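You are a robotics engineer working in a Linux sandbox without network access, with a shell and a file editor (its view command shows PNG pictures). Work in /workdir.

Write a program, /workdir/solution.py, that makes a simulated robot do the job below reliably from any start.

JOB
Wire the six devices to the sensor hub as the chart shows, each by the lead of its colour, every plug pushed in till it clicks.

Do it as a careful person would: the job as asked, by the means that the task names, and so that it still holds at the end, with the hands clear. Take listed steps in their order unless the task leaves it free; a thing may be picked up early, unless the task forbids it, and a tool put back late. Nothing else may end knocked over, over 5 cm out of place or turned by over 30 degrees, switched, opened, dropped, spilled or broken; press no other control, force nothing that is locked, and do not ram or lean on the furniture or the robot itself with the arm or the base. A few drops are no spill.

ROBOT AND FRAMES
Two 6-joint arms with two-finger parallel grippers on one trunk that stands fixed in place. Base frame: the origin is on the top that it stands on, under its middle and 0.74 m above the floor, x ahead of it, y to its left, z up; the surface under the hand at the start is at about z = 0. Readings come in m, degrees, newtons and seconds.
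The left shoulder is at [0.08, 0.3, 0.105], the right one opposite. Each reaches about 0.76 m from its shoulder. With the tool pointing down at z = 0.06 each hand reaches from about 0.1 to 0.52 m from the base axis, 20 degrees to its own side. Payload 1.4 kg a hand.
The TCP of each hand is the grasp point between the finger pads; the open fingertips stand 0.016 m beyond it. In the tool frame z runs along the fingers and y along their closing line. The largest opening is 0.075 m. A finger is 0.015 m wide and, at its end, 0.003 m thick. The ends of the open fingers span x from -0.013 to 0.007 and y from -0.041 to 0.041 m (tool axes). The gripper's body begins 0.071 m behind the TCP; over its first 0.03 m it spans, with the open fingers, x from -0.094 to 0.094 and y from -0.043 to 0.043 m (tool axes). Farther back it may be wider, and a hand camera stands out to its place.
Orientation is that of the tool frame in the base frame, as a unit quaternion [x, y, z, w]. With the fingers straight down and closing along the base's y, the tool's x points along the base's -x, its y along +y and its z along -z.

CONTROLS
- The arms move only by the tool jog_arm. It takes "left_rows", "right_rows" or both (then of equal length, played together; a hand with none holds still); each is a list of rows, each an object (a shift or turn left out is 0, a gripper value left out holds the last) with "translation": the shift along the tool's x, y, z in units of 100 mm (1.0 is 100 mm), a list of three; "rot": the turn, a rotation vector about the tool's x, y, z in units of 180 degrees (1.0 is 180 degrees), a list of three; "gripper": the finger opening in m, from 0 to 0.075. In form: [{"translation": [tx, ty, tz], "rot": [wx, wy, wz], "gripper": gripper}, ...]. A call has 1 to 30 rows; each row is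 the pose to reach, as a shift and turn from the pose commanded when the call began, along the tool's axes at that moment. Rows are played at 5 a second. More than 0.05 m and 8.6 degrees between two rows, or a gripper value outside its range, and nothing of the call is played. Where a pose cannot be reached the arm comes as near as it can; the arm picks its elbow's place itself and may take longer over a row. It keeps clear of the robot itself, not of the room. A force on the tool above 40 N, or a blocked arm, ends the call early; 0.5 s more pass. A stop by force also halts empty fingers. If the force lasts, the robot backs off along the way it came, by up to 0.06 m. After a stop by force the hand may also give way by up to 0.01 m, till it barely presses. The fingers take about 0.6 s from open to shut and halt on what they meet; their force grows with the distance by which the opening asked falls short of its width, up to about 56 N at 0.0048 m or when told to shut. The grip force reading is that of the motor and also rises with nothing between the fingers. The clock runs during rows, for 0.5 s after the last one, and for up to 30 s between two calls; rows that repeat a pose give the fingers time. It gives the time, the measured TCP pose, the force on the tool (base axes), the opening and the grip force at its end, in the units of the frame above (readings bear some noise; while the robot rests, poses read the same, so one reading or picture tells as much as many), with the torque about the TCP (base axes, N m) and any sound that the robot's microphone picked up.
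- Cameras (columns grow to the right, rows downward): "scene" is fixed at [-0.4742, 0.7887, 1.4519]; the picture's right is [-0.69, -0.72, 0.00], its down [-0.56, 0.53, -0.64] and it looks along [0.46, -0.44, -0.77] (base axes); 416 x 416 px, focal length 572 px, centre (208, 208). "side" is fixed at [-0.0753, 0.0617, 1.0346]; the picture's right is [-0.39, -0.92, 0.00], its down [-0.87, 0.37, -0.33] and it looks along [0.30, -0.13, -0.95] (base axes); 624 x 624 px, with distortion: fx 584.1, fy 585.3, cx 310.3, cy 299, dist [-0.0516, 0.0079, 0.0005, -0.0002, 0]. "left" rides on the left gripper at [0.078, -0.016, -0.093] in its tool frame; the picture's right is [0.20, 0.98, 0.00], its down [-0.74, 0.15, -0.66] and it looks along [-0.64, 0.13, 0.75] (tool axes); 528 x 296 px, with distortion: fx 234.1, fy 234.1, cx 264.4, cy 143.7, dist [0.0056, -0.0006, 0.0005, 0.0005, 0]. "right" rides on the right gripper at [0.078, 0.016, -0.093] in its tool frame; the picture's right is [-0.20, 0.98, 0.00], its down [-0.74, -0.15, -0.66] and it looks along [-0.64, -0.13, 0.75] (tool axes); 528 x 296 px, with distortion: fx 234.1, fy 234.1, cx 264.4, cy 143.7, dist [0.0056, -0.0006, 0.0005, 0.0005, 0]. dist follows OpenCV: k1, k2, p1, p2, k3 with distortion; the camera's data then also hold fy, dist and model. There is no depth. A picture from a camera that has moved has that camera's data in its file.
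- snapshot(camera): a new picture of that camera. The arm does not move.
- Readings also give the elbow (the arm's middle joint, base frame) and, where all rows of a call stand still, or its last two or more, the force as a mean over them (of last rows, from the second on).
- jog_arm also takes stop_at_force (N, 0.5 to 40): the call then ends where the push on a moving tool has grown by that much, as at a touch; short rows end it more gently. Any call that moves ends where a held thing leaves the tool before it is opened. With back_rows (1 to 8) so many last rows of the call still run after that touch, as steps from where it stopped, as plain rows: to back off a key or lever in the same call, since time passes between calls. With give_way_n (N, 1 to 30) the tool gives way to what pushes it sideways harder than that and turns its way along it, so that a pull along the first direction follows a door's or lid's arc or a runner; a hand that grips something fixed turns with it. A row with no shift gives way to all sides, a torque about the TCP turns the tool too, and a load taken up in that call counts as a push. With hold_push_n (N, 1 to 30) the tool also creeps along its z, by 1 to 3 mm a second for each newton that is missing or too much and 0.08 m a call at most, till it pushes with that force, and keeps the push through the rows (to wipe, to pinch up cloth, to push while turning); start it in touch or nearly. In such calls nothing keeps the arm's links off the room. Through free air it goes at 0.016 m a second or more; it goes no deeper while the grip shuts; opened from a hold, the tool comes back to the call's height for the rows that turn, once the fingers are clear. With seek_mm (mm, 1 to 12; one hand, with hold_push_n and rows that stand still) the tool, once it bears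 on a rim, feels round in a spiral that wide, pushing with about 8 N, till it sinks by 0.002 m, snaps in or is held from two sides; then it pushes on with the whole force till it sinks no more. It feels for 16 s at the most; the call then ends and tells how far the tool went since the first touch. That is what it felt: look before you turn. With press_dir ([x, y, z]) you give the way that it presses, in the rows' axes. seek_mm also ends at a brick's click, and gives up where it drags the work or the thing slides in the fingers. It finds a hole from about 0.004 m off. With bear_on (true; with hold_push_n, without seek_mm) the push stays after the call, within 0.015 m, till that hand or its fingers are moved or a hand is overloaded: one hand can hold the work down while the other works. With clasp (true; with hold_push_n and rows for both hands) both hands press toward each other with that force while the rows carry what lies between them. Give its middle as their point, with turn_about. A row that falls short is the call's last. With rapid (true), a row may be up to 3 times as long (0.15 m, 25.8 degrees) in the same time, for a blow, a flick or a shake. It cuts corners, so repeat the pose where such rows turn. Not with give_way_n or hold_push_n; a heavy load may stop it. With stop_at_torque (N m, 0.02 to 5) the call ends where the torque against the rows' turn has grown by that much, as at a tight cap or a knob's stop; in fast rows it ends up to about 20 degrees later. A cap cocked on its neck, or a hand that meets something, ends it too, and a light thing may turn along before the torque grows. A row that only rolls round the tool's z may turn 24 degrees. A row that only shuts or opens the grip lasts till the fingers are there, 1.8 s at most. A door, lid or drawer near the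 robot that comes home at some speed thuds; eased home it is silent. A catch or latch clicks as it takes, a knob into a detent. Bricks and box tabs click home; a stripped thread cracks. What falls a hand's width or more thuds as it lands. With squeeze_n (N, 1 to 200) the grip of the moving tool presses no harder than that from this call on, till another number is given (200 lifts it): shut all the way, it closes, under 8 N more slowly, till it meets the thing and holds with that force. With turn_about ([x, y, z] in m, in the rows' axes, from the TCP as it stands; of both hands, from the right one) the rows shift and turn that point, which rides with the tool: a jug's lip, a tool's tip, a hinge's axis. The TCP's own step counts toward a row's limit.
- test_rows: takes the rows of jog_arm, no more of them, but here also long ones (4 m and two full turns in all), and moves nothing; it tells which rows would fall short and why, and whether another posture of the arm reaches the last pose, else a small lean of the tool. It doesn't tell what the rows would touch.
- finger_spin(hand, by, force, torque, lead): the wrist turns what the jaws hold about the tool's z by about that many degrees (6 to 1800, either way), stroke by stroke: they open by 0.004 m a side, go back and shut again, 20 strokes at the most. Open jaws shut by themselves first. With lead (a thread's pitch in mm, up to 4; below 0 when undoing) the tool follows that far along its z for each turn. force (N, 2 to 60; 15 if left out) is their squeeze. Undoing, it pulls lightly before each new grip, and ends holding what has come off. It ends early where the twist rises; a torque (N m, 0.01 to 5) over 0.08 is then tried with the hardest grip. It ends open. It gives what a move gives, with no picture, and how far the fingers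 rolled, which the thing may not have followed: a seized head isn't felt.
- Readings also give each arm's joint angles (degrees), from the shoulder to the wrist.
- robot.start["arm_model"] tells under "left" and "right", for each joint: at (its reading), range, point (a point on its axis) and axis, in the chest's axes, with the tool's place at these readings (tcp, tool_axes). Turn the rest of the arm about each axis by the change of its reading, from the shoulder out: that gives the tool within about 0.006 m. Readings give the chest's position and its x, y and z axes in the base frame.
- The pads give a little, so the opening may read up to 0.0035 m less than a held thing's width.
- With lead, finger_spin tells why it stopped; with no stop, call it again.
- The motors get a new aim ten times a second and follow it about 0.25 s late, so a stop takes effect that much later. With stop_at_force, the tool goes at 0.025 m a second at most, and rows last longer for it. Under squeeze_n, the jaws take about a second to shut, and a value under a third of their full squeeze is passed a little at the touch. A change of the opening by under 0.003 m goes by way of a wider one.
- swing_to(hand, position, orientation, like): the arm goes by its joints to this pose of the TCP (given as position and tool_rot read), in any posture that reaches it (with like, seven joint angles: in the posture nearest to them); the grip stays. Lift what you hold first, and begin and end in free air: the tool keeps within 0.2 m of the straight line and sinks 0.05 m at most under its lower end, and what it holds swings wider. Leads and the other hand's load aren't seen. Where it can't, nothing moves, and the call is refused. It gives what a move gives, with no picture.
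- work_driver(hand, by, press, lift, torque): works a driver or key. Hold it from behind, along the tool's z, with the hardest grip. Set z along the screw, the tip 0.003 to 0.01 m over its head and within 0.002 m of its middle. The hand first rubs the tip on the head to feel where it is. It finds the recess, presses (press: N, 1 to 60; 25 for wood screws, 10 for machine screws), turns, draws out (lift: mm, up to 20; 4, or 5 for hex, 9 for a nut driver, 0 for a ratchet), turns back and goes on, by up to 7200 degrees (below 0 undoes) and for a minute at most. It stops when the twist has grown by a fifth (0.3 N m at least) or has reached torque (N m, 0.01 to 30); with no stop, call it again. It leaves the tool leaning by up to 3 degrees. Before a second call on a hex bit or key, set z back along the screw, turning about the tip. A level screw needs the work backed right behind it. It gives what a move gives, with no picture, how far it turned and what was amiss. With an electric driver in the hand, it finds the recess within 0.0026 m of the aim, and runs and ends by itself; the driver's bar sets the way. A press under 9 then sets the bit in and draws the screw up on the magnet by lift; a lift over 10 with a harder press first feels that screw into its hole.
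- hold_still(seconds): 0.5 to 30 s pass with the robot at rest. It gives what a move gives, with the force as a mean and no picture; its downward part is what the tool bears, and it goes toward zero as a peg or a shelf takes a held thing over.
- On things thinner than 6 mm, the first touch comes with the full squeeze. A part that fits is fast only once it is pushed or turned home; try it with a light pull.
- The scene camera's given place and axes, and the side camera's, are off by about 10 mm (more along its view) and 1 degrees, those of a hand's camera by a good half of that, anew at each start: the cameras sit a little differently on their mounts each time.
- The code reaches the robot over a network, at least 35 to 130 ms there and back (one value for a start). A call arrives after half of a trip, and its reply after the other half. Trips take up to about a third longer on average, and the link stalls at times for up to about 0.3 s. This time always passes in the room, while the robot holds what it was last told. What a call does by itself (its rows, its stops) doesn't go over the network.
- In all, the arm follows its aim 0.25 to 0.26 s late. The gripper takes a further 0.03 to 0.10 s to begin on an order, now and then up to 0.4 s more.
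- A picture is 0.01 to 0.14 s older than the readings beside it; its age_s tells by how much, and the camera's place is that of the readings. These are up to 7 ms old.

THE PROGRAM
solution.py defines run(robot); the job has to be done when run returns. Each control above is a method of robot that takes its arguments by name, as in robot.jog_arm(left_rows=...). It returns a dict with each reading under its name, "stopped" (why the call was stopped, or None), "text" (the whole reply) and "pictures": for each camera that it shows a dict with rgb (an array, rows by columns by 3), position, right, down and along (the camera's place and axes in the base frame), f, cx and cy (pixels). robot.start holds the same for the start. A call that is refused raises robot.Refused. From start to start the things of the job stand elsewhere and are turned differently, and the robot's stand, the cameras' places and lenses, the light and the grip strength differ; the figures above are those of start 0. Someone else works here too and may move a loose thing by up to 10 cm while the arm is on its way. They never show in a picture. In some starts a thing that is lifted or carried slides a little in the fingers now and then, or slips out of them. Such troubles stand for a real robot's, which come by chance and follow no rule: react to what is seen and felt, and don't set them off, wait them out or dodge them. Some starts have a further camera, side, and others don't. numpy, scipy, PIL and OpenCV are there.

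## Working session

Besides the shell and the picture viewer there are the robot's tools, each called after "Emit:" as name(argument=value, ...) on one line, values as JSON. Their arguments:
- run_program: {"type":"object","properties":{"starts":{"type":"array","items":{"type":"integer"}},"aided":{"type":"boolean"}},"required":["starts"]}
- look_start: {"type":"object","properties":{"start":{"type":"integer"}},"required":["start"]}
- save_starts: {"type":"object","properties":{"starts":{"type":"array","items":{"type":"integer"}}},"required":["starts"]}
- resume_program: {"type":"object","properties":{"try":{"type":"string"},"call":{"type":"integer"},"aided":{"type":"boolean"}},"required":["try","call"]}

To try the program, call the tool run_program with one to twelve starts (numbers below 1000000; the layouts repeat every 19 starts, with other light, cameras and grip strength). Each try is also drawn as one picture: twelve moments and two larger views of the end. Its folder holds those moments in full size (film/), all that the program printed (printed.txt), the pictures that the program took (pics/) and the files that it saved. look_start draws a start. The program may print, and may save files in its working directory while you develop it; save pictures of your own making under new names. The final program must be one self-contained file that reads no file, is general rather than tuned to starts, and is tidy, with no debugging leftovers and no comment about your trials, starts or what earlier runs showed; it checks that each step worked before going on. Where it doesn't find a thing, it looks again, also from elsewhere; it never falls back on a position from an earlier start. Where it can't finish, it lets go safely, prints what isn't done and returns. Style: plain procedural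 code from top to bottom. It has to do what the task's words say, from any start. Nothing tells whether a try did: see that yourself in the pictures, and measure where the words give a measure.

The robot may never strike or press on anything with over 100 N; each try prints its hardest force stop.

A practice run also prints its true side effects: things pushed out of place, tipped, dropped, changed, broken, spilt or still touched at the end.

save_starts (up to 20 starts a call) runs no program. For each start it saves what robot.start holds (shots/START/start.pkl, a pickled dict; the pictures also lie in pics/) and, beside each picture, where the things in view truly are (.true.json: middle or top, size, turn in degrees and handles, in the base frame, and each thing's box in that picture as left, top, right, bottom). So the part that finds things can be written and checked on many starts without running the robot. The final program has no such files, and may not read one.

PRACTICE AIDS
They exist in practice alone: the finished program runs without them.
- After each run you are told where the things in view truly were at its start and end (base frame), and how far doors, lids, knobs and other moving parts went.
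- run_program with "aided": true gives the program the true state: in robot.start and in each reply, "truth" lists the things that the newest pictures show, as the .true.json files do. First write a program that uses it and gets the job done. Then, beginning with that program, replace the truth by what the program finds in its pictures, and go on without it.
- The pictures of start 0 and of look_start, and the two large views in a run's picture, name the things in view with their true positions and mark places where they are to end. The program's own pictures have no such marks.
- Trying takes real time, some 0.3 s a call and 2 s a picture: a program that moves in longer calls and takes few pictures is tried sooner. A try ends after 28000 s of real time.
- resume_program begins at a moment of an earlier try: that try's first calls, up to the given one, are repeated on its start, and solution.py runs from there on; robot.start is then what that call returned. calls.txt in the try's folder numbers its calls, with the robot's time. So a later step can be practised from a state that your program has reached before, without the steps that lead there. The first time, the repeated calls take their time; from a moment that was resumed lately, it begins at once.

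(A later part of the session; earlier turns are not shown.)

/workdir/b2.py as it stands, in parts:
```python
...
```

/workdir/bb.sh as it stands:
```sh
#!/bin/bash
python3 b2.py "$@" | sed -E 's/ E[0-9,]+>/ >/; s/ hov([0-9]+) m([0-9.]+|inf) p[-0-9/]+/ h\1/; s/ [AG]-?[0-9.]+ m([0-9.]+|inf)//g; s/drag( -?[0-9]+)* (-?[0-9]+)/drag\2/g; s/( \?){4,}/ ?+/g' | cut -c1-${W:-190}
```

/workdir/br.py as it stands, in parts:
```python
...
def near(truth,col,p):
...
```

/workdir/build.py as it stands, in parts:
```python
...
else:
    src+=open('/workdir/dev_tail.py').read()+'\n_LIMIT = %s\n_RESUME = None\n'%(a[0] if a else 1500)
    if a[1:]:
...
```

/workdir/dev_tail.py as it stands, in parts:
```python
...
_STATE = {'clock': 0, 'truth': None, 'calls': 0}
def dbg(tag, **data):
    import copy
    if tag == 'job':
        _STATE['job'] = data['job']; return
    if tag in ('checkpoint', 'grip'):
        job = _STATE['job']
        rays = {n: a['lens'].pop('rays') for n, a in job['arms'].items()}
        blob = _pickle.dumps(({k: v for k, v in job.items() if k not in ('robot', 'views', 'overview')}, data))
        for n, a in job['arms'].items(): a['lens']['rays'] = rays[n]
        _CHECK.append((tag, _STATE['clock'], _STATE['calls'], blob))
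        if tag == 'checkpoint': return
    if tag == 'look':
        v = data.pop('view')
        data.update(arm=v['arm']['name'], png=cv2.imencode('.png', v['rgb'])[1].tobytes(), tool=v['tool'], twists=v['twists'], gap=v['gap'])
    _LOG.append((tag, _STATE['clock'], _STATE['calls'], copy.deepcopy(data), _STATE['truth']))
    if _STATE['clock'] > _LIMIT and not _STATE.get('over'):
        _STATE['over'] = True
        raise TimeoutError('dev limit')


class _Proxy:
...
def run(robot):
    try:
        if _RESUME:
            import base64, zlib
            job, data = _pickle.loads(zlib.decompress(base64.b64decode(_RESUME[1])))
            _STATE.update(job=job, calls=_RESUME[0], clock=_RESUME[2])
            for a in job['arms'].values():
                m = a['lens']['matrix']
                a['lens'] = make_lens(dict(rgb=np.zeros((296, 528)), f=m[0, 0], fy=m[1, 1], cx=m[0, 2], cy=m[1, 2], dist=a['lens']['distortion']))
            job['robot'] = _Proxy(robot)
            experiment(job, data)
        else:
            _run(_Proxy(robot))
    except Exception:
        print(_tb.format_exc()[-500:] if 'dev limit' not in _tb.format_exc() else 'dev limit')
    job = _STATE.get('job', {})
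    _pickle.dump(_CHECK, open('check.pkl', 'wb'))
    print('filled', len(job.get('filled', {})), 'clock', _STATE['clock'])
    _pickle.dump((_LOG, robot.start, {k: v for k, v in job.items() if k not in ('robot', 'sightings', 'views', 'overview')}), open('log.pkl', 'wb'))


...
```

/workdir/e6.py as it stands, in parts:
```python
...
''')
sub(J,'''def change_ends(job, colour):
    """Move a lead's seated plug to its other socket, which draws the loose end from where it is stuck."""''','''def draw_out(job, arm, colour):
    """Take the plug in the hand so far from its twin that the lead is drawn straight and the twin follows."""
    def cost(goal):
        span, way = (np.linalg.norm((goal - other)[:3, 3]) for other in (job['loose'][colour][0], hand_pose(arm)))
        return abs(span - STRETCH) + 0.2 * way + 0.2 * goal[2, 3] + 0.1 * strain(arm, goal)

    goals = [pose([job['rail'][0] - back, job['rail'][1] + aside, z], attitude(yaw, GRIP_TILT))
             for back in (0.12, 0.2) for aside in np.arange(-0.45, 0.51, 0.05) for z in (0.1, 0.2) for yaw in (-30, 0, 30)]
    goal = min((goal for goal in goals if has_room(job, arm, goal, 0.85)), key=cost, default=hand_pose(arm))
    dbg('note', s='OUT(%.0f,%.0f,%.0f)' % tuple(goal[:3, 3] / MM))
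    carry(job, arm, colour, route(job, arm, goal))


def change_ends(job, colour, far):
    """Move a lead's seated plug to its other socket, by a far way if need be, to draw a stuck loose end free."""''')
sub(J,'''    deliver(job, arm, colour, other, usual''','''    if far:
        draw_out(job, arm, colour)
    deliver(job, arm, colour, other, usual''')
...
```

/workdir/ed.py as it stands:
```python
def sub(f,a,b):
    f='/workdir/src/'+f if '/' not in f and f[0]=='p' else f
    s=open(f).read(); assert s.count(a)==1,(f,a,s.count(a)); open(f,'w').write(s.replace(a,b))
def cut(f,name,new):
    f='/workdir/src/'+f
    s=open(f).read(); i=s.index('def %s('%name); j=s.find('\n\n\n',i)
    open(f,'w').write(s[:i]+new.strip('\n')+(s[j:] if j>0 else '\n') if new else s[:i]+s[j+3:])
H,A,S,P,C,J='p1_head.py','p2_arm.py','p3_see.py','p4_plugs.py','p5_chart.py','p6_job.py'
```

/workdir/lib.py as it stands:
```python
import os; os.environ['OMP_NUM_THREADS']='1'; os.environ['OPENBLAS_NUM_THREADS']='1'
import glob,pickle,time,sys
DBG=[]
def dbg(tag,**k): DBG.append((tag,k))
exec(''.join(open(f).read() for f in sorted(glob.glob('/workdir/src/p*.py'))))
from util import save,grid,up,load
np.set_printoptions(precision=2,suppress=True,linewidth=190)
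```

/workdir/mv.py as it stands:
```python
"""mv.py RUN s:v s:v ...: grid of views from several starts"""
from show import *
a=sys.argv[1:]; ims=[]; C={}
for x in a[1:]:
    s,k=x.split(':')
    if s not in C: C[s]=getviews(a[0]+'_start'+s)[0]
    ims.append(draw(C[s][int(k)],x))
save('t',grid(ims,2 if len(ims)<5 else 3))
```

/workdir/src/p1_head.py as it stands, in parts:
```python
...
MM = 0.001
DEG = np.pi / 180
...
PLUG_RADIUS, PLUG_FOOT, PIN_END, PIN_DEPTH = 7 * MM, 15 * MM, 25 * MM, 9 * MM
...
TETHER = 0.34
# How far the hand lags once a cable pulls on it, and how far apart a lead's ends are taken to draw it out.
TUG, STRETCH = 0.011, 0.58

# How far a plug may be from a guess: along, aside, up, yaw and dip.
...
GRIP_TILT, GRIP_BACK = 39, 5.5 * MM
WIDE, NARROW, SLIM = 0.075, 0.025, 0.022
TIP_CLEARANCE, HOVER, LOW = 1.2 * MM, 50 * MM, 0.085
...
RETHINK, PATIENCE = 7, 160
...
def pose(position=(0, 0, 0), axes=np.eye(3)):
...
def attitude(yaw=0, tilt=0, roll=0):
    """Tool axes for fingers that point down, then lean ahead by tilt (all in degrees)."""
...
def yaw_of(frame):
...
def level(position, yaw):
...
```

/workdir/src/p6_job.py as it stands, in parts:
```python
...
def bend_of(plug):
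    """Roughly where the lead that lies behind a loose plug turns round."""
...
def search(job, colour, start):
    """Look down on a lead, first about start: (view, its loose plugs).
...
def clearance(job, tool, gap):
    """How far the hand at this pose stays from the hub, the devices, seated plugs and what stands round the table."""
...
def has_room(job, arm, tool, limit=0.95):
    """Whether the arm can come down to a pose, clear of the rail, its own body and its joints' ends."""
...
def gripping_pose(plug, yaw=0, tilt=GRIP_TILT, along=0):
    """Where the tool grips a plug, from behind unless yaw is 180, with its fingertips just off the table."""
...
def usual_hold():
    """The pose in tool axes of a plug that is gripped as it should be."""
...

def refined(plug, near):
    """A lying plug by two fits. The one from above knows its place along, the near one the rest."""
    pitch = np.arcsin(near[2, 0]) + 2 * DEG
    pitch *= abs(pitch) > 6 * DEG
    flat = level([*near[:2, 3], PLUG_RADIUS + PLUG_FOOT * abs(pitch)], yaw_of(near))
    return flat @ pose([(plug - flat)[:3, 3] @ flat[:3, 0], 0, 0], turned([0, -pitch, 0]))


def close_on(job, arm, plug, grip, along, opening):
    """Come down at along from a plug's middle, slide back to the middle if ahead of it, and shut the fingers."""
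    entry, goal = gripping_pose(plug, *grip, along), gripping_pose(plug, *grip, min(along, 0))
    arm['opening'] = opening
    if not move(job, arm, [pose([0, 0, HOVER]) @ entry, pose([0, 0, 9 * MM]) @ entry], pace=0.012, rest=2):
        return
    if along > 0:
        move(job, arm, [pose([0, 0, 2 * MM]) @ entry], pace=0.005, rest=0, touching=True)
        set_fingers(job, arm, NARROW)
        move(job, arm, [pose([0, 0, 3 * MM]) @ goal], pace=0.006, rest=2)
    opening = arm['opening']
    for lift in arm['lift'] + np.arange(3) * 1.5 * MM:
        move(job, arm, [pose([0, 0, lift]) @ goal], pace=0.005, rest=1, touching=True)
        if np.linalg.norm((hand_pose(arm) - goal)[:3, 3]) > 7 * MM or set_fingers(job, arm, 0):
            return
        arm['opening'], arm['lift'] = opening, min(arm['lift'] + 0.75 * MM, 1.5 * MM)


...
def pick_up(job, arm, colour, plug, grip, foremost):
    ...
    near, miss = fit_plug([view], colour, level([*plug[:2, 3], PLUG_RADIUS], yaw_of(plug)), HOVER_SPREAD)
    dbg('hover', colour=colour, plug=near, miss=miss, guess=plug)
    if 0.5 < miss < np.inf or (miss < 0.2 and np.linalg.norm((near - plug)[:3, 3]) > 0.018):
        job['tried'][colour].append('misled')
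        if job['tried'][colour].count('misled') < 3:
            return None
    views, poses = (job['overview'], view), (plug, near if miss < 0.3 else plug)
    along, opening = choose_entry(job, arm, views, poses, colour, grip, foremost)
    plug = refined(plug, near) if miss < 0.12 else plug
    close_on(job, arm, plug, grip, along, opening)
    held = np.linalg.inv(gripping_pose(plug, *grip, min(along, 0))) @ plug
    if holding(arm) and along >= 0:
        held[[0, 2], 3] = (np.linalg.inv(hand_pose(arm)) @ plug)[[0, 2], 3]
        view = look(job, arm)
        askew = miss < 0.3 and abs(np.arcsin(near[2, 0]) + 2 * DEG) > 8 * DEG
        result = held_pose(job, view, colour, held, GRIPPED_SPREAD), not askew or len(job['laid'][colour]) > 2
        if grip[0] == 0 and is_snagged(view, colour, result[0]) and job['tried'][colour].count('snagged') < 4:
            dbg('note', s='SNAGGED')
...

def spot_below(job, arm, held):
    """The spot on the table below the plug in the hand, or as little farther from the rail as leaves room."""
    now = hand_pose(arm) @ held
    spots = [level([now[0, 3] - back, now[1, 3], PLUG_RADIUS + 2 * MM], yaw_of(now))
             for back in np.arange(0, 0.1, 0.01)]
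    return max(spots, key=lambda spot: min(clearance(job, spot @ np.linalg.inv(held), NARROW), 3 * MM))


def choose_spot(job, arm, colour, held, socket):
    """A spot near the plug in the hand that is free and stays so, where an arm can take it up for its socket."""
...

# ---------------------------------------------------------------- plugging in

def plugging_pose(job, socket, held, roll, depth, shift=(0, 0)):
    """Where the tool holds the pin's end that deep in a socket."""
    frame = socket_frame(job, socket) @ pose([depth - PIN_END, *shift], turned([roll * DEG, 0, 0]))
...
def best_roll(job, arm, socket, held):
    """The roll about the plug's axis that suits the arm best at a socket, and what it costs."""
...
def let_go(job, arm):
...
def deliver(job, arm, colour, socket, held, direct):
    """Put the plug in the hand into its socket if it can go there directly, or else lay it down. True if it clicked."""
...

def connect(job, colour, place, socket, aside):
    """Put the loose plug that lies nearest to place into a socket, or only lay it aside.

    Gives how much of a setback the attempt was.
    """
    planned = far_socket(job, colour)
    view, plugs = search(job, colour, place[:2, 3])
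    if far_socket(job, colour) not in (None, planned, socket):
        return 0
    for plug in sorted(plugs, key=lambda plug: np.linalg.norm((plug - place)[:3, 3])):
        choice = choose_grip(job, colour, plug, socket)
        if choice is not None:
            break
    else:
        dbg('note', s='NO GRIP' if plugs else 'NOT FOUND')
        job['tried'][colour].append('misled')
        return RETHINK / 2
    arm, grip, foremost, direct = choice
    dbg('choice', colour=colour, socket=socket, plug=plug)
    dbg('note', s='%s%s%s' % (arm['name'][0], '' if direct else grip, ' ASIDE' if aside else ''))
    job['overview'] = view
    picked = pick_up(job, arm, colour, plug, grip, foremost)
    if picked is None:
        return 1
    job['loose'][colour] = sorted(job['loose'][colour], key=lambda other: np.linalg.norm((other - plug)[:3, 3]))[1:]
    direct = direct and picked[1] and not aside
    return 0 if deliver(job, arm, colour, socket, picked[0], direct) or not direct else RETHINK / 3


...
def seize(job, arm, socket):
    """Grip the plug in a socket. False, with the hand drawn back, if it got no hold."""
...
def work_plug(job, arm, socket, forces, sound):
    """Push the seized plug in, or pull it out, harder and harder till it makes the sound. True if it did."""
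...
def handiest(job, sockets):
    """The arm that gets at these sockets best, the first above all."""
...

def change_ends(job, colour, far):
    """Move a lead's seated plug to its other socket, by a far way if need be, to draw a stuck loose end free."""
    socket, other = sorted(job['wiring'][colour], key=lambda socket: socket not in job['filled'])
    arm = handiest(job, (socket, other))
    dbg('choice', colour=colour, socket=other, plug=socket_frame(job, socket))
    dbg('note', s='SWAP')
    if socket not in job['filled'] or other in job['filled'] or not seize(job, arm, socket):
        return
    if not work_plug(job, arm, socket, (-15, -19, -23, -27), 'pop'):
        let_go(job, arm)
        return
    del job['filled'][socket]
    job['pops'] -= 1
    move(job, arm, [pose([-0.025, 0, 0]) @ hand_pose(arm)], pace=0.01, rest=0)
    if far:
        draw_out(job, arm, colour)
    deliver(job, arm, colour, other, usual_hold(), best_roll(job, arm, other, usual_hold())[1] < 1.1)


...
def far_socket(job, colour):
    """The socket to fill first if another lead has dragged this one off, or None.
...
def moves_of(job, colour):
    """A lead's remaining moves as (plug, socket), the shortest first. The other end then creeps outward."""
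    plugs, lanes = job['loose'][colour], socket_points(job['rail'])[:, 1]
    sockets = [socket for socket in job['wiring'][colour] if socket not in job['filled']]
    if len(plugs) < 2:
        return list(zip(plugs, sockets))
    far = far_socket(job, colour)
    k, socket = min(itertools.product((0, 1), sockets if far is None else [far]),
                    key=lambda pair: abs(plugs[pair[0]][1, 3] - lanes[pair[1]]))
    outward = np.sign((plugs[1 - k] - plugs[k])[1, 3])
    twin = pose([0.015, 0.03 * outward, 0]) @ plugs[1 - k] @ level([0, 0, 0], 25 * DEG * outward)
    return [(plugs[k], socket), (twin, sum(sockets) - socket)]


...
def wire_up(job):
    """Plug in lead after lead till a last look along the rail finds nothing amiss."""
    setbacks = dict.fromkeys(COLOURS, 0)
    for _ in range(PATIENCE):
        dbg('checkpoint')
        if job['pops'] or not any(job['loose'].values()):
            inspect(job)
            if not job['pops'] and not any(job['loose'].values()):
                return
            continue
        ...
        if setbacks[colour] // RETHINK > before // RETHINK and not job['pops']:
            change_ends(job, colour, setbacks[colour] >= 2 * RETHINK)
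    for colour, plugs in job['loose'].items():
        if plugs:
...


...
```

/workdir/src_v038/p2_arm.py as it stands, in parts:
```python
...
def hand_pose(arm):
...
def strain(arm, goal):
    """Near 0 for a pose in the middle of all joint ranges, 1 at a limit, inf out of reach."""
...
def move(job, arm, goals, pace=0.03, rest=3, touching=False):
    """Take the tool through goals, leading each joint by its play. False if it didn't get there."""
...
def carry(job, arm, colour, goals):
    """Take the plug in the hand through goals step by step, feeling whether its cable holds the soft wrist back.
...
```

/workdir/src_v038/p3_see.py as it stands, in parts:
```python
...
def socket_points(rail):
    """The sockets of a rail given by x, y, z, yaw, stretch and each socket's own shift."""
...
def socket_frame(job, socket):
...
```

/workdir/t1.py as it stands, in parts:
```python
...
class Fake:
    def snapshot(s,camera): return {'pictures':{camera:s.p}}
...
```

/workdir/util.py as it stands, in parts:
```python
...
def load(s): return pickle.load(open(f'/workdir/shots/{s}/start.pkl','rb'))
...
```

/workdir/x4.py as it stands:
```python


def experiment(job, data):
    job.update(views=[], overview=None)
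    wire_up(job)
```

```bash
cd /workdir && python3 mv.py 038 54:90 54:91 54:92 57:107 57:108 57:109; W=200 ./bb.sh 038_start54 | sed -n 10,18p
```

```text
546 v64 blue 333,-224 y-25 m0.01|362,-169 y-26 m0.02 >s9 r h65 >-30 drag-0 down(392,-210,8,0)
  ok: b9 b5^ ? ? g10e
734 v83 purp 366,-150 y-43 m0.01 >s11 r h84 >-65 drag0
755 v85 gree 420,-377 y-71 m0.02 >s8 r h86 >-17 drag-1 TUG13/23 down(404,-362,9,0)
793 v87 gree 408,-374 y-72 m0.03 >s8 r h88 >0 down(356,-412,10,0)
830 v90 purp 440,-347 y-12 m0.01 >s11 r h91 >0 [835 F 74 N] NOGRIP 24.8
840 v92 purp 440,-347 y-11 m0.01 >s11 r h93 >-30 drag2 down(356,-224,12,0)
  ok: p11
910 v99 gree 372,-426 y-45 m0.01 >s8 r h100 >0 L103:3/5/12/16 OK work11:16False work10:16False work9:16False work8:16False work7:16False work6:16False work5:16False work4:16False work3:16False work2:1
```

View /workdir/v/t.png

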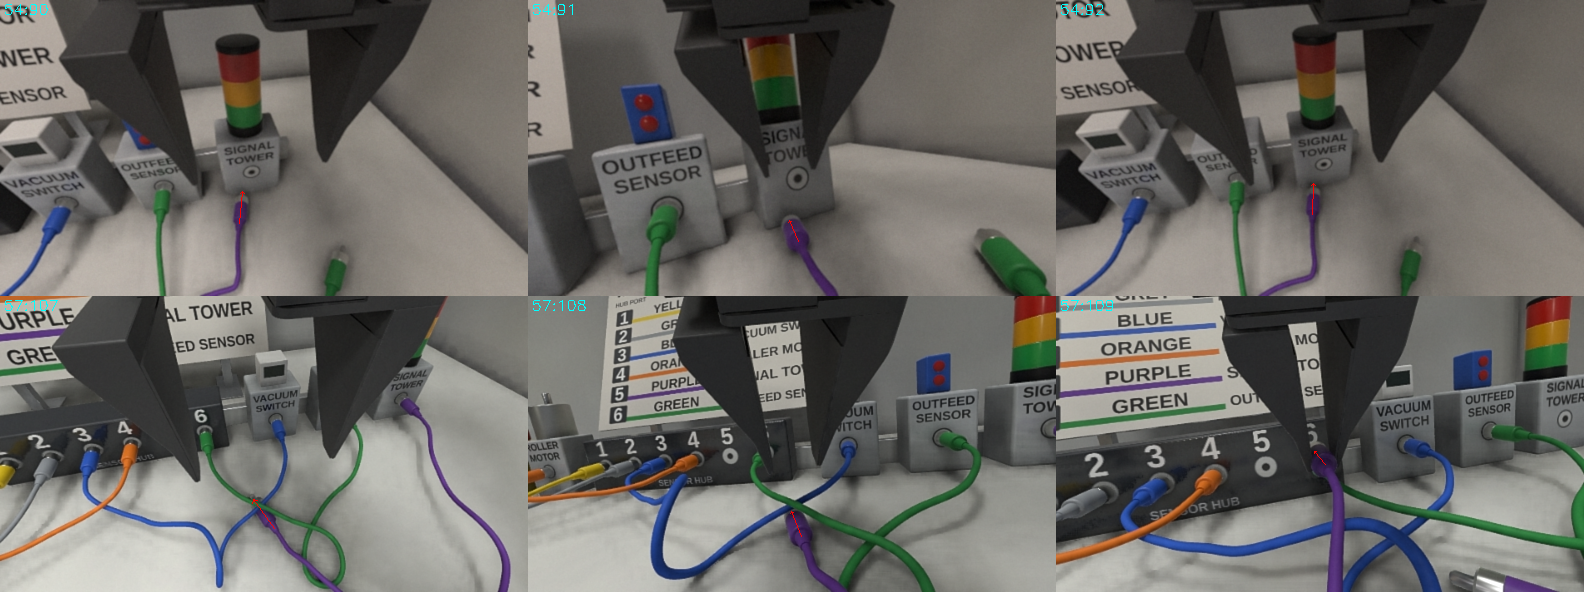

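```bash
cd /workdir && cat > t27.py <<'E'
from show import *
def getjob(run,t,tag='checkpoint'):
    return pickle.loads([k for k in pickle.load(open('runs/%s/check.pkl'%run,'rb')) if k[1]<=t and k[0]==tag][-1][3])[0]
if __name__=='__main__':
    job=getjob('038_start54',831); arm=job['arms']['right']
    log=pickle.load(open('runs/038_start54/log.pkl','rb'))[0]
    for tag,t,c,d,tr in log:
        if 829<t<836 and tag in('hover','choice'):
            p=d['plug']; tool=gripping_pose(level([*p[:2,3],PLUG_RADIUS],yaw_of(p)))
            print(tag,p[:3,3]/MM,yaw_of(p)/DEG,'clear',clearance(job,tool,NARROW)/MM, job['rail'][:3]/MM)
        if 829<t<836 and tr:
            T=tr
    print([ (k['name'],k.get('middle'),k.get('size')) for k in T if 'plug' not in k['name'] and 'lead' not in k['name']])
    for z in (0.45,0.55,0.6,0.65):
        for x in (0.25,0.3,0.35,0.4):
            row=[]
            for y in (0.1,0,-0.1,-0.3,-0.45):
                s={t:strain(arm,pose([x,y,z],attitude(0,t))) for t in range(40,171,10)}
                b=min(s,key=s.get); ok=[t for t in s if s[t]<0.8]
                row.append('%3d %.2f [%s-%s]'%(b,s[b],ok[0] if ok else '',ok[-1] if ok else ''))
            print(z,x,row)
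E
python3 t27.py
```

```text
choice [ 440.01 -346.76    6.94] -12.168102582818227 clear 10.373058142790049 [466.94  11.33  34.95]
hover [ 439.83 -346.25    8.92] -11.798066716290277 clear 10.373058142790049 [466.94  11.33  34.95]
[]
0.45 0.25 ['100 0.82 [-]', '100 0.81 [-]', '100 0.79 [100-100]', ' 90 0.41 [70-150]', '110 0.71 [80-110]']
0.45 0.3 ['110 0.73 [100-110]', ' 80 0.65 [80-110]', '110 0.50 [80-120]', ' 90 0.33 [70-140]', '110 0.44 [70-130]']
0.45 0.35 ['110 0.53 [90-110]', '110 0.47 [80-120]', '110 0.37 [70-120]', ' 90 0.25 [70-140]', ' 80 0.28 [70-130]']
0.45 0.4 ['110 0.46 [90-120]', '110 0.39 [80-120]', '110 0.27 [70-130]', ' 90 0.18 [70-140]', '110 0.19 [70-130]']
0.55 0.25 ['110 0.63 [110-120]', '110 0.68 [110-110]', '110 0.62 [100-120]', '100 0.28 [90-160]', '120 0.55 [100-130]']
0.55 0.3 ['120 0.53 [110-130]', '110 0.56 [100-130]', '120 0.38 [90-130]', '100 0.22 [90-150]', '120 0.33 [90-140]']
0.55 0.35 ['120 0.40 [110-140]', '120 0.38 [100-130]', '120 0.29 [90-140]', '100 0.17 [90-150]', '120 0.22 [90-140]']
0.55 0.4 ['120 0.36 [120-150]', '120 0.30 [100-140]', '120 0.21 [90-140]', '100 0.11 [90-150]', '120 0.15 [90-140]']
0.6 0.25 ['130 0.55 [130-140]', '120 0.62 [110-130]', '120 0.53 [100-140]', '110 0.25 [100-160]', '120 0.45 [100-150]']
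0.6 0.3 ['130 0.43 [130-150]', '120 0.42 [100-140]', '120 0.38 [100-150]', '110 0.20 [100-160]', '130 0.28 [100-150]']
0.6 0.35 ['140 0.48 [130-160]', '120 0.36 [110-140]', '120 0.29 [100-150]', '110 0.15 [100-160]', '130 0.20 [100-150]']
0.6 0.4 ['150 0.53 [150-150]', '120 0.30 [110-150]', '120 0.21 [100-150]', '110 0.10 [100-150]', '120 0.15 [100-150]']
0.65 0.25 ['150 0.56 [150-170]', '120 0.46 [120-150]', '120 0.45 [110-150]', '120 0.22 [110-170]', '130 0.36 [100-160]']
0.65 0.3 ['160 0.58 [160-170]', '130 0.35 [120-150]', '130 0.26 [110-160]', '120 0.18 [110-170]', '130 0.22 [110-160]']
0.65 0.35 [' 40 inf [-]', '130 0.25 [120-160]', '130 0.20 [110-160]', '120 0.13 [110-160]', '130 0.15 [110-160]']
0.65 0.4 [' 40 inf [-]', '130 0.30 [130-170]', '130 0.15 [120-160]', '120 0.08 [110-160]', '130 0.11 [110-160]']
```

```bash
cd /workdir && sed -n 773,781p runs/038_start54/calls.txt | cut -c1-900; python3 - <<'E'
import pickle,numpy as np
log=pickle.load(open('runs/038_start54/log.pkl','rb'))[0]
for tag,t,c,d,tr in log:
    if 833<t<838 and tag in('reply','stopped'): print(tag,t,c,d)
for tag,t,c,d,tr in log:
    if 829<t<836 and tr: T=tr
for k in T: print(k)
E
```

```text
773 830.0 s snapshot
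774 833.3 s jog_arm
775 833.3 s snapshot
776 835.2 s jog_arm
777 836.2 s jog_arm
778 837.5 s jog_arm
779 840.3 s jog_arm
780 840.4 s snapshot
781 843.6 s jog_arm
reply 833.3 774 {'extra': {}, 'stopped': None, 'left_ft_force': [0.1, 0.7, 0.0], 'right_ft_force': [-4.0, 0.6, -0.5], 'left_finger_gap': 0.0216, 'right_finger_gap': 0.0248, 'left_grasp_force': 0.1, 'right_grasp_force': 0.1}
reply 835.2 776 {'extra': {'stops so far': '1, the hardest at 74 N', 'stopped in row 7 (right hand)': 'the force on the tool passed its limit at 74 N (the readings are from after the stop); the commanded pose is now the measured one'}, 'stopped': 'stopped in row 7 (right hand): the force on the tool passed its limit at 74 N (the readings are from after the stop); the commanded pose is now the measured one', 'left_ft_force': [-1.3, 0.1, -1.5], 'right_ft_force': [-11.8, 3.9, 6.1], 'left_finger_gap': 0.0216, 'right_finger_gap': 0.0248, 'left_grasp_force': 0.0, 'right_grasp_force': 0.0}
stopped 835.2 776 {'why': 'stopped in row 7 (right hand): the force on the tool passed its limit at 74 N (the readings are from after the stop); the commanded pose is now the measured one', 'text': "ft_force: [-11.8, 3.9, 6.1]\nright_torque: [-0.51, -1.16, -0.09]\nright_finger_gap: 0.0248\nright_grasp_force: 0.0\nright_joint angles: [-5.8, 3.5, 0.0, 121.3, 17.3, 94.1, 6.5]\nright_elbow: [0.096, -0.3041, 0.3692]\nright joints allow a turn about the tool's z of: [110.0, -130.0]\nchest position: [-0.0001, 0.0001, 0.1049]\nchest axes: [[1.0, 0.0001, 0.0001], [-0.0001, 1.0, -0.0001], [-0.0001, 0.0001, 1.0]]\nstops so far: 1, the hardest at 74 N\nstopped in row 7 (right hand): the force on the tool passed its limit at 74 N (the readings are from after the stop); the commanded pose is now the measured one"}
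reply 836.2 777 {'extra': {'stops so far': '1, the hardest at 74 N'}, 'stopped': None, 'left_ft_force': [-0.9, -0.3, -1.0], 'right_ft_force': [-13.1, 4.5, 10.3], 'left_finger_gap': 0.0216, 'right_finger_gap': 0.0246, 'left_grasp_force': 0.0, 'right_grasp_force': 0.1}
reply 837.5 778 {'extra': {'stops so far': '1, the hardest at 74 N'}, 'stopped': None, 'left_ft_force': [-0.7, 0.0, -1.3], 'right_ft_force': [0.0, 0.1, -2.2], 'left_finger_gap': 0.0216, 'right_finger_gap': 0.0248, 'left_grasp_force': 0.0, 'right_grasp_force': 0.0}
{'name': 'grey lead', 'centre': [0.375, 0.224, 0.024], 'corners': [[0.407, 0.381, 0.033], [0.379, 0.096, 0.026], [0.431, 0.075, 0.034], [0.432, 0.387, 0.034]], 'top_z': 0.035}
{'name': 'grey plug', 'centre': [0.455, 0.387, 0.035], 'size': [0.014, 0.014, 0.05], 'yaw': -91.0, 'tilt': 91, 'foot_top_z': [0.025, 0.045]}
{'name': 'grey plug', 'centre': [0.454, 0.075, 0.035], 'size': [0.014, 0.014, 0.05], 'yaw': -91.0, 'tilt': 91, 'foot_top_z': [0.026, 0.043]}
{'name': 'yellow lead', 'centre': [0.357, 0.202, 0.018], 'corners': [[0.294, 0.205, 0.003], [0.296, 0.176, 0.011], [0.432, 0.118, 0.034], [0.432, 0.296, 0.034]], 'top_z': 0.034}
{'name': 'yellow plug', 'centre': [0.455, 0.118, 0.035], 'size': [0.014, 0.014, 0.05], 'yaw': -92.0, 'tilt': 91, 'foot_top_z': [0.026, 0.043]}
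{'name': 'yellow plug', 'centre': [0.455, 0.296, 0.035], 'size': [0.014, 0.014, 0.05], 'yaw': -88.0, 'tilt': 91, 'foot_top_z': [0.027, 0.043]}
{'name': 'orange lead', 'centre': [0.352, 0.116, 0.031], 'corners': [[0.306, 0.171, 0.02], [0.399, 0.002, 0.026], [0.432, -0.008, 0.034], [0.432, 0.207, 0.035]], 'top_z': 0.059}
{'name': 'orange plug', 'centre': [0.455, -0.009, 0.035], 'size': [0.014, 0.014, 0.05], 'yaw': -91.0, 'tilt': 91, 'foot_top_z': [0.027, 0.043]}
{'name': 'orange plug', 'centre': [0.455, 0.207, 0.035], 'size': [0.014, 0.014, 0.05], 'yaw': -90.0, 'tilt': 91, 'foot_top_z': [0.026, 0.043]}
{'name': 'blue lead', 'centre': [0.379, -0.08, 0.02], 'corners': [[0.406, 0.028, 0.033], [0.335, -0.11, 0.006], [0.432, -0.182, 0.035], [0.432, 0.032, 0.035]], 'top_z': 0.035}
{'name': 'blue plug', 'centre': [0.454, -0.182, 0.035], 'size': [0.014, 0.014, 0.05], 'yaw': -92.0, 'tilt': 90, 'foot_top_z': [0.027, 0.042]}
{'name': 'blue plug', 'centre': [0.455, 0.033, 0.035], 'size': [0.014, 0.014, 0.05], 'yaw': -89.0, 'tilt': 90, 'foot_top_z': [0.027, 0.043]}
{'name': 'green lead', 'centre': [0.325, -0.298, 0.01], 'corners': [[0.263, -0.27, 0.003], [0.349, -0.404, 0.008], [0.432, -0.273, 0.034], [0.276, -0.243, 0.008]], 'top_z': 0.034}
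{'name': 'green plug', 'centre': [0.367, -0.418, 0.007], 'size': [0.014, 0.014, 0.05], 'yaw': -129.0, 'tilt': 89, 'foot_top_z': [-0.002, 0.016]}
{'name': 'green plug', 'centre': [0.455, -0.273, 0.034], 'size': [0.014, 0.014, 0.05], 'yaw': -90.0, 'tilt': 92, 'foot_top_z': [0.026, 0.043]}
{'name': 'purple lead', 'centre': [0.355, -0.198, 0.016], 'corners': [[0.369, -0.332, 0.015], [0.421, -0.341, 0.011], [0.431, -0.054, 0.035], [0.366, -0.086, 0.02]], 'top_z': 0.035}
```

```bash
cd /workdir && python3 b2.py 038_start54 | grep -E '^(830|840) '; python3 - <<'E'
from t27 import *
job=getjob('038_start54',831); arm=job['arms']['right']
log=pickle.load(open('runs/038_start54/log.pkl','rb'))[0]
for tag,t,c,d,tr in log:
    if 829<t<836 and tag=='hover':
        p=refined(d['guess'],d['plug']); print(np.arcsin(p[2,0])/DEG,clearance(job,gripping_pose(p),NARROW)/MM, gripping_pose(p)[:3,3])
E
grep -h -o 'hardest[^;]*' runs/03[1-8]_start*/printed.txt | head; ls runs | tail -5
```

```text
830 v90 purp 440,-347 y-12 m0.01 >s11 r hov91 m0.01 p-8 E8,36,33,37,103>0 [835 F 74 N] NOGRIP 24.8
840 v92 purp 440,-347 y-11 m0.01 >s11 r hov93 m0.01 p-9 E53,36,31,37,103>-30 drag 1 3 1 1 2 down(356,-224,12,0)
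-6.283592283351913 -11.891692925254826 [ 0.43 -0.34  0.02]
038_start55
038_start56
038_start57
038_start58
038_start59
```

```bash
cd /workdir
cat > t28.py <<'E'
from t27 import *
job=getjob('038_start54',831); arm=job['arms']['right']
for share in (0,0.6,1):
  for x in (0.27,0.33,0.39):
    print('share',share,'x',x)
    for y in (0.1,0,-0.1,-0.3,-0.45):
        yaw=share*np.arctan2(y+0.3,x-0.08)/DEG
        print('  y',y,' '.join('%.2f'%strain(arm,pose([x,y,z],attitude(yaw,39+165*max(z-0.1,0)))) for z in (0.1,0.2,0.3,0.4,0.5,0.62)),'|',' '.join('%.2f'%strain(arm,pose([x,y,z],attitude(yaw,39+130*max(z-0.1,0)))) for z in (0.1,0.2,0.3,0.4,0.5,0.62)))
E
python3 t28.py
cat > t29.py <<'E'
# bend displacement at the first pick of each lead
from t27 import *
import glob
for d in sorted(glob.glob('runs/03[1278]_start*')):
    try: log=pickle.load(open(d+'/log.pkl','rb'))[0]; ch=pickle.load(open(d+'/check.pkl','rb'))
    except Exception: continue
    if not ch: continue
    job=pickle.loads(ch[0][3])[0]; seen=set(); out=[]; last=None; tugs={}; col=None
    for tag,t,c,k,tr in log:
        if tag=='search' and k['plugs']: last=k
        if tag=='choice':
            col=k['colour']
            if col not in seen and col in job['bends'] and last:
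                seen.add(col); good=[p for p,m in last['plugs'] if m<0.2]
                init=job['loose'][col]
                if good:
                    mv=max(min(np.linalg.norm((bend_of(p)-bend_of(q))[:2]) for q in init) for p in good)
                    dy=np.mean([bend_of(p)[1] for p in good])-job['bends'][col][1]
                    if mv>0.035: out.append('%s %.0f dy%.0f s%d'%(col[:2],mv/MM,dy/MM,k['socket']))
        if tag=='note' and str(k['s']).startswith(('TUG','SWAP')): tugs[col]=tugs.get(col,'')+k['s'][0]
    s=int(d.split('start')[1]); print(d[5:],'L%d'%(s%19),out,tugs,'%.0f'%log[-1][1])
E
python3 t29.py
```

```text
share 0 x 0.27
  y 0.1 0.44 0.61 0.76 0.89 0.71 inf | 0.44 0.67 inf inf inf inf
  y 0 0.28 0.41 0.59 0.84 0.69 0.50 | 0.28 0.45 0.64 0.70 0.85 0.66
  y -0.1 0.21 0.32 0.53 0.75 0.65 0.40 | 0.21 0.36 0.50 0.62 0.77 0.63
  y -0.3 inf 0.45 0.49 0.47 0.41 0.30 | inf 0.41 0.41 0.36 0.28 0.26
  y -0.45 0.28 0.30 0.47 0.68 0.61 0.34 | 0.28 0.33 0.44 0.56 0.69 0.59
share 0 x 0.33
  y 0.1 0.39 0.46 0.54 0.72 0.62 inf | 0.39 0.54 0.75 inf inf inf
  y 0 0.22 0.28 0.48 0.64 0.57 0.33 | 0.22 0.32 0.39 0.55 0.64 0.69
  y -0.1 0.15 0.20 0.36 0.49 0.46 0.27 | 0.15 0.23 0.29 0.42 0.50 0.45
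  y -0.3 0.33 0.29 0.35 0.35 0.31 0.22 | 0.33 0.26 0.28 0.26 0.21 0.18
  y -0.45 0.21 0.16 0.28 0.38 0.37 0.22 | 0.21 0.20 0.24 0.32 0.39 0.36
share 0 x 0.39
  y 0.1 0.40 0.39 0.45 0.58 0.52 inf | 0.40 0.49 inf inf inf inf
  y 0 0.20 0.22 0.37 0.48 0.44 0.27 | 0.20 0.25 0.31 0.42 0.48 inf
  y -0.1 0.12 0.14 0.25 0.32 0.31 0.19 | 0.12 0.16 0.20 0.28 0.33 0.33
  y -0.3 0.21 0.17 0.22 0.23 0.21 0.14 | 0.21 0.14 0.17 0.17 0.14 0.19
  y -0.45 0.12 0.10 0.17 0.23 0.22 0.14 | 0.12 0.14 0.16 0.20 0.23 0.24
share 0.6 x 0.27
  y 0.1 0.11 0.13 0.14 0.16 0.16 0.15 | 0.11 0.12 0.13 0.14 0.16 inf
  y 0 0.12 0.10 0.13 0.16 0.16 0.12 | 0.12 0.12 0.14 0.14 0.16 0.24
  y -0.1 0.27 0.22 0.27 0.28 0.25 0.17 | 0.27 0.20 0.22 0.21 0.17 0.15
  y -0.3 inf 0.45 0.49 0.47 0.41 0.30 | inf 0.41 0.41 0.36 0.28 0.26
  y -0.45 0.34 0.30 0.35 0.35 0.31 0.22 | 0.34 0.27 0.29 0.26 0.21 0.19
share 0.6 x 0.33
  y 0.1 0.12 0.09 0.10 0.12 0.12 0.15 | 0.12 0.12 0.12 0.11 0.21 inf
  y 0 0.08 0.07 0.08 0.11 0.11 0.08 | 0.08 0.10 0.11 0.10 0.11 0.38
  y -0.1 0.19 0.15 0.19 0.21 0.19 0.12 | 0.19 0.12 0.15 0.15 0.12 0.19
  y -0.3 0.33 0.29 0.35 0.35 0.31 0.22 | 0.33 0.26 0.28 0.26 0.21 0.18
  y -0.45 0.25 0.19 0.25 0.26 0.24 0.16 | 0.25 0.17 0.20 0.19 0.15 0.17
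share 0.6 x 0.39
  y 0.1 0.15 0.08 0.08 0.10 0.09 0.31 | 0.15 0.13 0.12 0.13 0.43 inf
  y 0 0.09 0.06 0.06 0.08 0.08 0.06 | 0.09 0.10 0.10 0.09 0.10 inf
  y -0.1 0.10 0.09 0.12 0.13 0.12 0.07 | 0.10 0.10 0.11 0.11 0.09 0.29
  y -0.3 0.21 0.17 0.22 0.23 0.21 0.14 | 0.21 0.14 0.17 0.17 0.14 0.19
  y -0.45 0.15 0.13 0.16 0.17 0.16 0.10 | 0.15 0.10 0.12 0.12 0.11 0.24
share 1 x 0.27
  y 0.1 0.09 0.09 0.09 0.09 0.09 0.09 | 0.09 0.09 0.09 0.09 0.09 inf
  y 0 0.14 0.12 0.15 0.17 0.15 0.09 | 0.14 0.09 0.12 0.12 0.10 0.24
  y -0.1 0.29 0.24 0.30 0.31 0.27 0.19 | 0.29 0.21 0.24 0.23 0.18 0.16
  y -0.3 inf 0.45 0.49 0.47 0.41 0.30 | inf 0.41 0.41 0.36 0.28 0.26
  y -0.45 0.35 0.32 0.37 0.37 0.33 0.23 | 0.35 0.28 0.31 0.28 0.22 0.19
share 1 x 0.33
  y 0.1 0.09 0.07 0.07 0.07 0.07 0.12 | 0.09 0.09 0.09 0.08 0.16 inf
  y 0 0.08 0.08 0.10 0.12 0.10 0.06 | 0.08 0.08 0.09 0.09 0.09 0.35
  y -0.1 0.20 0.16 0.21 0.22 0.20 0.13 | 0.20 0.13 0.16 0.16 0.13 0.20
  y -0.3 0.33 0.29 0.35 0.35 0.31 0.22 | 0.33 0.26 0.28 0.26 0.21 0.18
  y -0.45 0.25 0.20 0.26 0.27 0.24 0.16 | 0.25 0.18 0.21 0.20 0.16 0.17
share 1 x 0.39
  y 0.1 0.12 0.06 0.05 0.05 0.05 0.25 | 0.12 0.10 0.10 0.09 0.32 inf
  y 0 0.08 0.05 0.05 0.07 0.06 0.06 | 0.08 0.08 0.08 0.08 0.09 inf
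  y -0.1 0.11 0.10 0.12 0.14 0.13 0.07 | 0.11 0.09 0.10 0.10 0.10 0.29
  y -0.3 0.21 0.17 0.22 0.23 0.21 0.14 | 0.21 0.14 0.17 0.17 0.14 0.19
  y -0.45 0.15 0.13 0.16 0.18 0.16 0.10 | 0.15 0.10 0.13 0.13 0.11 0.24
031_start23 L4 ['pu 96 dy97 s7'] {} 730
031_start24 L5 [] {} 638
031_start26 L7 [] {'grey': 'S', 'purple': 'S', 'orange': 'S', 'blue': 'S'} 1800
031_start28 L9 ['pu 46 dy22 s7'] {} 653
031_start30 L11 ['ye 66 dy-32 s3'] {'grey': 'SSSSSSSSSSSSSSSSSSS'} 1800
031_start33 L14 [] {} 823
031_start34 L15 ['pu 70 dy-101 s7'] {} 696
031_start36 L17 ['gr 43 dy-8 s4'] {'orange': 'S'} 998
031_start37 L18 ['or 42 dy-33 s2', 'gr 249 dy197 s10', 'gr 38 dy-10 s4'] {'grey': 'S'} 912
031_start38 L0 ['pu 133 dy-88 s7'] {'blue': 'S'} 1077
031_start40 L2 ['pu 190 dy169 s7'] {} 796
032_start26 L7 ['gr 102 dy100 s4'] {} 872
032_start30 L11 [] {} 1044
032_start39 L1 ['gr 161 dy150 s10'] {} 772
032_start41 L3 [] {'blue': 'T'} 848
032_start42 L4 ['pu 147 dy124 s7'] {} 1002
032_start44 L6 [] {'blue': 'T', 'green': 'T'} 984
032_start45 L7 ['gr 61 dy27 s4'] {'grey': 'TTSSSSS'} 2000
032_start46 L8 ['gr 55 dy34 s4', 'bl 94 dy-129 s9'] {'purple': 'S'} 1309
032_start47 L9 [] {} 902
032_start48 L10 [] {} 874
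032_start49 L11 [] {'purple': 'ST'} 1725
037_start104 L9 ['pu 41 dy20 s7'] {'purple': 'T'} 1307
037_start109 L14 [] {} 743
037_start111 L16 [] {} 808
037_start128 L14 [] {} 826
037_start140 L7 ['gr 63 dy29 s4'] {} 743
037_start143 L10 [] {} 761
037_start151 L18 ['gr 185 dy157 s10'] {} 728
037_start162 L10 [] {} 835
037_start173 L2 ['pu 188 dy138 s7'] {'purple': 'TSTST'} 1670
037_start177 L6 [] {} 835
037_start43 L5 [] {'green': 'T'} 924
037_start45 L7 ['gr 104 dy77 s4'] {} 966
038_start104 L9 ['pu 39 dy18 s7'] {} 914
038_start173 L2 ['pu 191 dy136 s7'] {'purple': 'TSTSSSSSSSSSSSTTSS'} 2802
038_start50 L12 ['gr 51 dy2 s4'] {} 995
038_start51 L13 ['gr 39 dy57 s4'] {} 910
038_start52 L14 [] {'green': 'ST'} 1319
038_start53 L15 ['pu 83 dy-97 s7'] {} 1209
038_start54 L16 [] {'green': 'T'} 1148
038_start55 L17 ['gr 54 dy-17 s4'] {} 1024
038_start56 L18 ['or 50 dy-32 s2', 'gr 189 dy158 s10', 'gr 47 dy-11 s4'] {} 1101
038_start57 L0 ['pu 202 dy203 s11'] {'purple': 'TS'} 1357
038_start58 L1 ['gr 162 dy148 s10'] {} 1068
038_start59 L2 ['pu 192 dy138 s7'] {'purple': 'TTSTTSSTSST', 'yellow': 'TSTSTT'} 2800
```

```bash
cd /workdir && cat > e11.py <<'E'
from ed import *
sub(H,'''# How far the hand lags once a cable pulls on it, and how far apart a lead's ends are taken to draw it out.
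TUG, STRETCH = 0.011, 0.58
''','''# How far the hand lags once a cable pulls on it.
TUG = 0.011
# How high a plug is held for its lead to hang free, and for its twin to touch the table.
HANGING, TOUCHING = 0.62, 0.51
''')
cut(J,'spot_below','''
def spot_below(job, arm, held):
    """The spot on the table below the plug in the hand, or as little before or behind it as leaves room."""
    now = hand_pose(arm) @ held
    spots = [level([now[0, 3] + ahead, now[1, 3], PLUG_RADIUS + 2 * MM], yaw_of(now))
             for ahead in sorted(np.arange(-0.1, 0.101, 0.01), key=abs)]
    return max(spots, key=lambda spot: has_room(job, arm, spot @ np.linalg.inv(held)))
''')
cut(J,'draw_out','')
cut(J,'far_socket','')
sub(J,'''    far = far_socket(job, colour)
    k, socket = min(itertools.product((0, 1), sockets if far is None else [far]),
                    key=lambda pair: abs(plugs[pair[0]][1, 3] - lanes[pair[1]]))
''','''    k, socket = min(itertools.product((0, 1), sockets), key=lambda pair: abs(plugs[pair[0]][1, 3] - lanes[pair[1]]))
''')
sub(J,'''

# ---------------------------------------------------------------- plugging in
''','''

def lift_clear(job, arm, colour, held, socket):
    """Lift the lead in the hand till it hangs free of the others, then lay it on top of them.

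    Its twin plug comes down where it can be taken up for the lead's other socket.
    """
    def raised(x, y, z):
        ahead, aside = x - arm['points'][0, 0], max(arm['side'] * y, -0.08) * arm['side'] - arm['points'][0, 1]
        axes = attitude(0.6 * np.arctan2(aside, ahead) / DEG, GRIP_TILT + 165 * (z - 0.1))
        return pose([*(arm['points'][0, :2] + (ahead, aside)), z], axes)

    x, start, lane = job['rail'][0] - 0.08, hand_pose(arm)[1, 3], socket_points(job['rail'])[socket, 1]
    y = choose_spot(job, arm, colour, held, sum(job['wiring'][colour]) - socket)[1, 3]
    dbg('note', s='LIFT(%.0f,%.0f)' % (start / MM, y / MM))
    if carry(job, arm, colour, [raised(x - 0.02, start, z) for z in (0.13, 0.3, 0.45, HANGING)]):
        dbg('top')
        move(job, arm, [raised(x, y, HANGING)], pace=0.015, rest=5, touching=True)
        dbg('top')
        move(job, arm, [raised(x, y, TOUCHING), raised(0.27, y, 0.4), raised(0.27, y, 0.3),
                        raised(0.3, (y + lane) / 2, 0.15)], pace=0.015, rest=0, touching=True)
        dbg('top')
        job['loose'][colour] = [level([x - 0.04, y, PLUG_RADIUS], 0)]


# ---------------------------------------------------------------- plugging in
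''')
sub(J,'''def connect(job, colour, place, socket, aside):
    """Put the loose plug that lies nearest to place into a socket, or only lay it aside.

    Gives how much of a setback the attempt was.
    """
    planned = far_socket(job, colour)
    view, plugs = search(job, colour, place[:2, 3])
    if far_socket(job, colour) not in (None, planned, socket):
        return 0
''','''def is_hooked(job, colour):
    """Whether another lead has dragged this one away from its sockets, as happens if the two are hooked together."""
    if len(job['loose'][colour]) < 2 or colour not in job['bends'] or job['laid'][colour]:
        return False
    home = socket_points(job['rail'])[list(job['wiring'][colour]), 1].mean()
    now = max(abs(bend_of(plug)[1] - home) for plug in job['loose'][colour])
    return now > max(abs(job['bends'][colour][1] - home) + 0.1, 0.24)


def connect(job, colour, place, socket, aside=False, stuck=False):
    """Put the loose plug that lies nearest to place into a socket, or only lay it aside.

    A lead that is stuck or hooked is lifted clear first. Gives how much of a setback the attempt was.
    """
    view, plugs = search(job, colour, place[:2, 3])
    stuck = stuck or is_hooked(job, colour)
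''')
sub(J,'''    direct = direct and picked[1] and not aside
''','''    if stuck:
        lift_clear(job, arm, colour, picked[0], socket)
    direct = direct and picked[1] and not aside
''')
cut(J,'change_ends','''
def change_ends(job, colour):
    """Free a lead whose loose end is stuck: unplug its seated end, lift it clear and put that in the other socket."""
    socket, other = sorted(job['wiring'][colour], key=lambda socket: socket not in job['filled'])
    arm = handiest(job, (socket, other))
    dbg('choice', colour=colour, socket=other, plug=socket_frame(job, socket))
    dbg('note', s='SWAP')
    if not seize(job, arm, socket):
        return
    if not work_plug(job, arm, socket, (-15, -19, -23, -27), 'pop'):
        let_go(job, arm)
        return
    del job['filled'][socket]
    job['pops'] -= 1
    move(job, arm, [pose([-0.025, 0, 0]) @ hand_pose(arm)], pace=0.01, rest=0)
    lift_clear(job, arm, colour, usual_hold(), other)
    deliver(job, arm, colour, other, usual_hold(), best_roll(job, arm, other, usual_hold())[1] < 1.1)
''')
sub(J,'''            change_ends(job, colour, setbacks[colour] >= 2 * RETHINK)
''','''            if len(job['loose'][colour]) == 1:
                change_ends(job, colour)
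            else:
                twin = max(job['loose'][colour], key=lambda other: np.linalg.norm((other - plug)[:3, 3]))
                connect(job, colour, twin, socket, stuck=True)
''')
sub(J,'''    plug = refined(plug, near) if miss < 0.12 else plug
''','''    if miss < 0.12:
        guesses = [refined(plug, near, 6 * DEG), refined(plug, near, np.inf), plug]
        plug = max(guesses, key=lambda guess: clearance(job, gripping_pose(guess, *grip, along), NARROW) > 2 * MM)
''')
sub(J,'''def refined(plug, near):
    """A lying plug by two fits. The one from above knows its place along, the near one the rest."""
    pitch = np.arcsin(near[2, 0]) + 2 * DEG
    pitch *= abs(pitch) > 6 * DEG
''','''def refined(plug, near, least):
    """A lying plug by two fits: its place along by the one from above, the rest by the near one.

    A pitch under least counts as none.
    """
    pitch = np.arcsin(near[2, 0]) + 2 * DEG
    pitch *= abs(pitch) > least
''')
sub(J,'''    arm['opening'] = opening
    if not move(job, arm, [pose([0, 0, HOVER]) @ entry, pose([0, 0, 9 * MM]) @ entry], pace=0.012, rest=2):
''','''    arm['opening'], pace = opening, 0.012 if clearance(job, entry, NARROW) > 0.015 else 0.005
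    if not move(job, arm, [pose([0, 0, HOVER]) @ entry, pose([0, 0, 9 * MM]) @ entry], pace, rest=2):
''')
E
python3 e11.py && python3 lint.py | grep -v shadows
cat > t30.py <<'E'
from t27 import *
import glob
for d in sorted(glob.glob('runs/0[23][12678]_start*')):
    try: log=pickle.load(open(d+'/log.pkl','rb'))[0]; ch=pickle.load(open(d+'/check.pkl','rb'))
    except Exception: continue
    out=[]; seen=set()
    for tag,t,c,blob in ch:
        if tag!='grip': continue
        job,k=pickle.loads(blob); col=k.get('colour')
        if col and col not in seen and job['wiring'] and 'bends' in job:
            seen.add(col)
            if len(job['loose'][col])==2 and col in job['bends']:
                home = socket_points(job['rail'])[list(job['wiring'][col]), 1].mean()
                now = max(abs(bend_of(plug)[1] - home) for plug in job['loose'][col]); ini=abs(job['bends'][col][1]-home)
                if now>ini+0.06: out.append('%s %.0f>%.0f %s'%(col[:4],ini/MM,now/MM,'HOOK' if is_hooked(job,col) else ''))
    if out: print(d[5:],'L%d'%(int(d.split('start')[1])%19),out)
E
python3 t30.py
```

```text
unused top set()
long []
026_start10 L10 ['yell 39>99 ']
026_start11 L11 ['yell 95>161 ']
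026_start14 L14 ['purp 112>175 ']
026_start2 L2 ['purp 177>340 HOOK']
026_start4 L4 ['purp 182>328 HOOK']
026_start9 L9 ['purp 205>266 ']
027_start12 L12 ['oran 143>263 ']
028_start19 L0 ['purp 224>378 HOOK']
028_start21 L2 ['purp 178>394 HOOK']
031_start23 L4 ['purp 179>298 HOOK']
031_start30 L11 ['yell 96>162 ']
031_start33 L14 ['purp 110>197 ']
031_start40 L2 ['purp 161>347 HOOK']
032_start39 L1 ['gree 38>112 ']
032_start42 L4 ['purp 179>328 HOOK']
032_start46 L8 ['blue 45>174 ', 'gree 22>88 ']
032_start48 L10 ['yell 39>100 ']
037_start128 L14 ['purp 110>174 ']
037_start143 L10 ['yell 39>100 ']
037_start162 L10 ['yell 40>100 ']
037_start173 L2 ['purp 179>332 HOOK', 'blue 12>270 HOOK']
038_start173 L2 ['purp 178>330 HOOK']
038_start52 L14 ['purp 108>172 ']
038_start54 L16 ['blue 4>65 ']
038_start57 L0 ['purp 250>453 HOOK']
038_start58 L1 ['gree 38>110 ']
038_start59 L2 ['purp 178>329 HOOK']
```

```bash
cd /workdir && python3 - <<'E'
from ed import *
sub('/workdir/dev_tail.py',"""    if tag == 'look':
""","""    if tag == 'top':
        for cam in ('scene', 'side'):
            if cam in _STATE['job']['robot'].start['pictures'] or (cam == 'side' and _STATE.get('side')):
                try: _STATE['job']['robot'].snapshot(camera=cam)
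                except Exception: pass
    if tag == 'look':
""")
sub('/workdir/dev_tail.py',"""            job['robot'] = _Proxy(robot)
""","""            job['robot'] = _Proxy(robot); robot.start.setdefault('pictures', {}).update(scene=None, side=None)
""")
E
python3 build.py 520 038_start173 265 checkpoint x4.py
```

```text
resume try 038_start173 call 212 time 258.2
1792 lines
```

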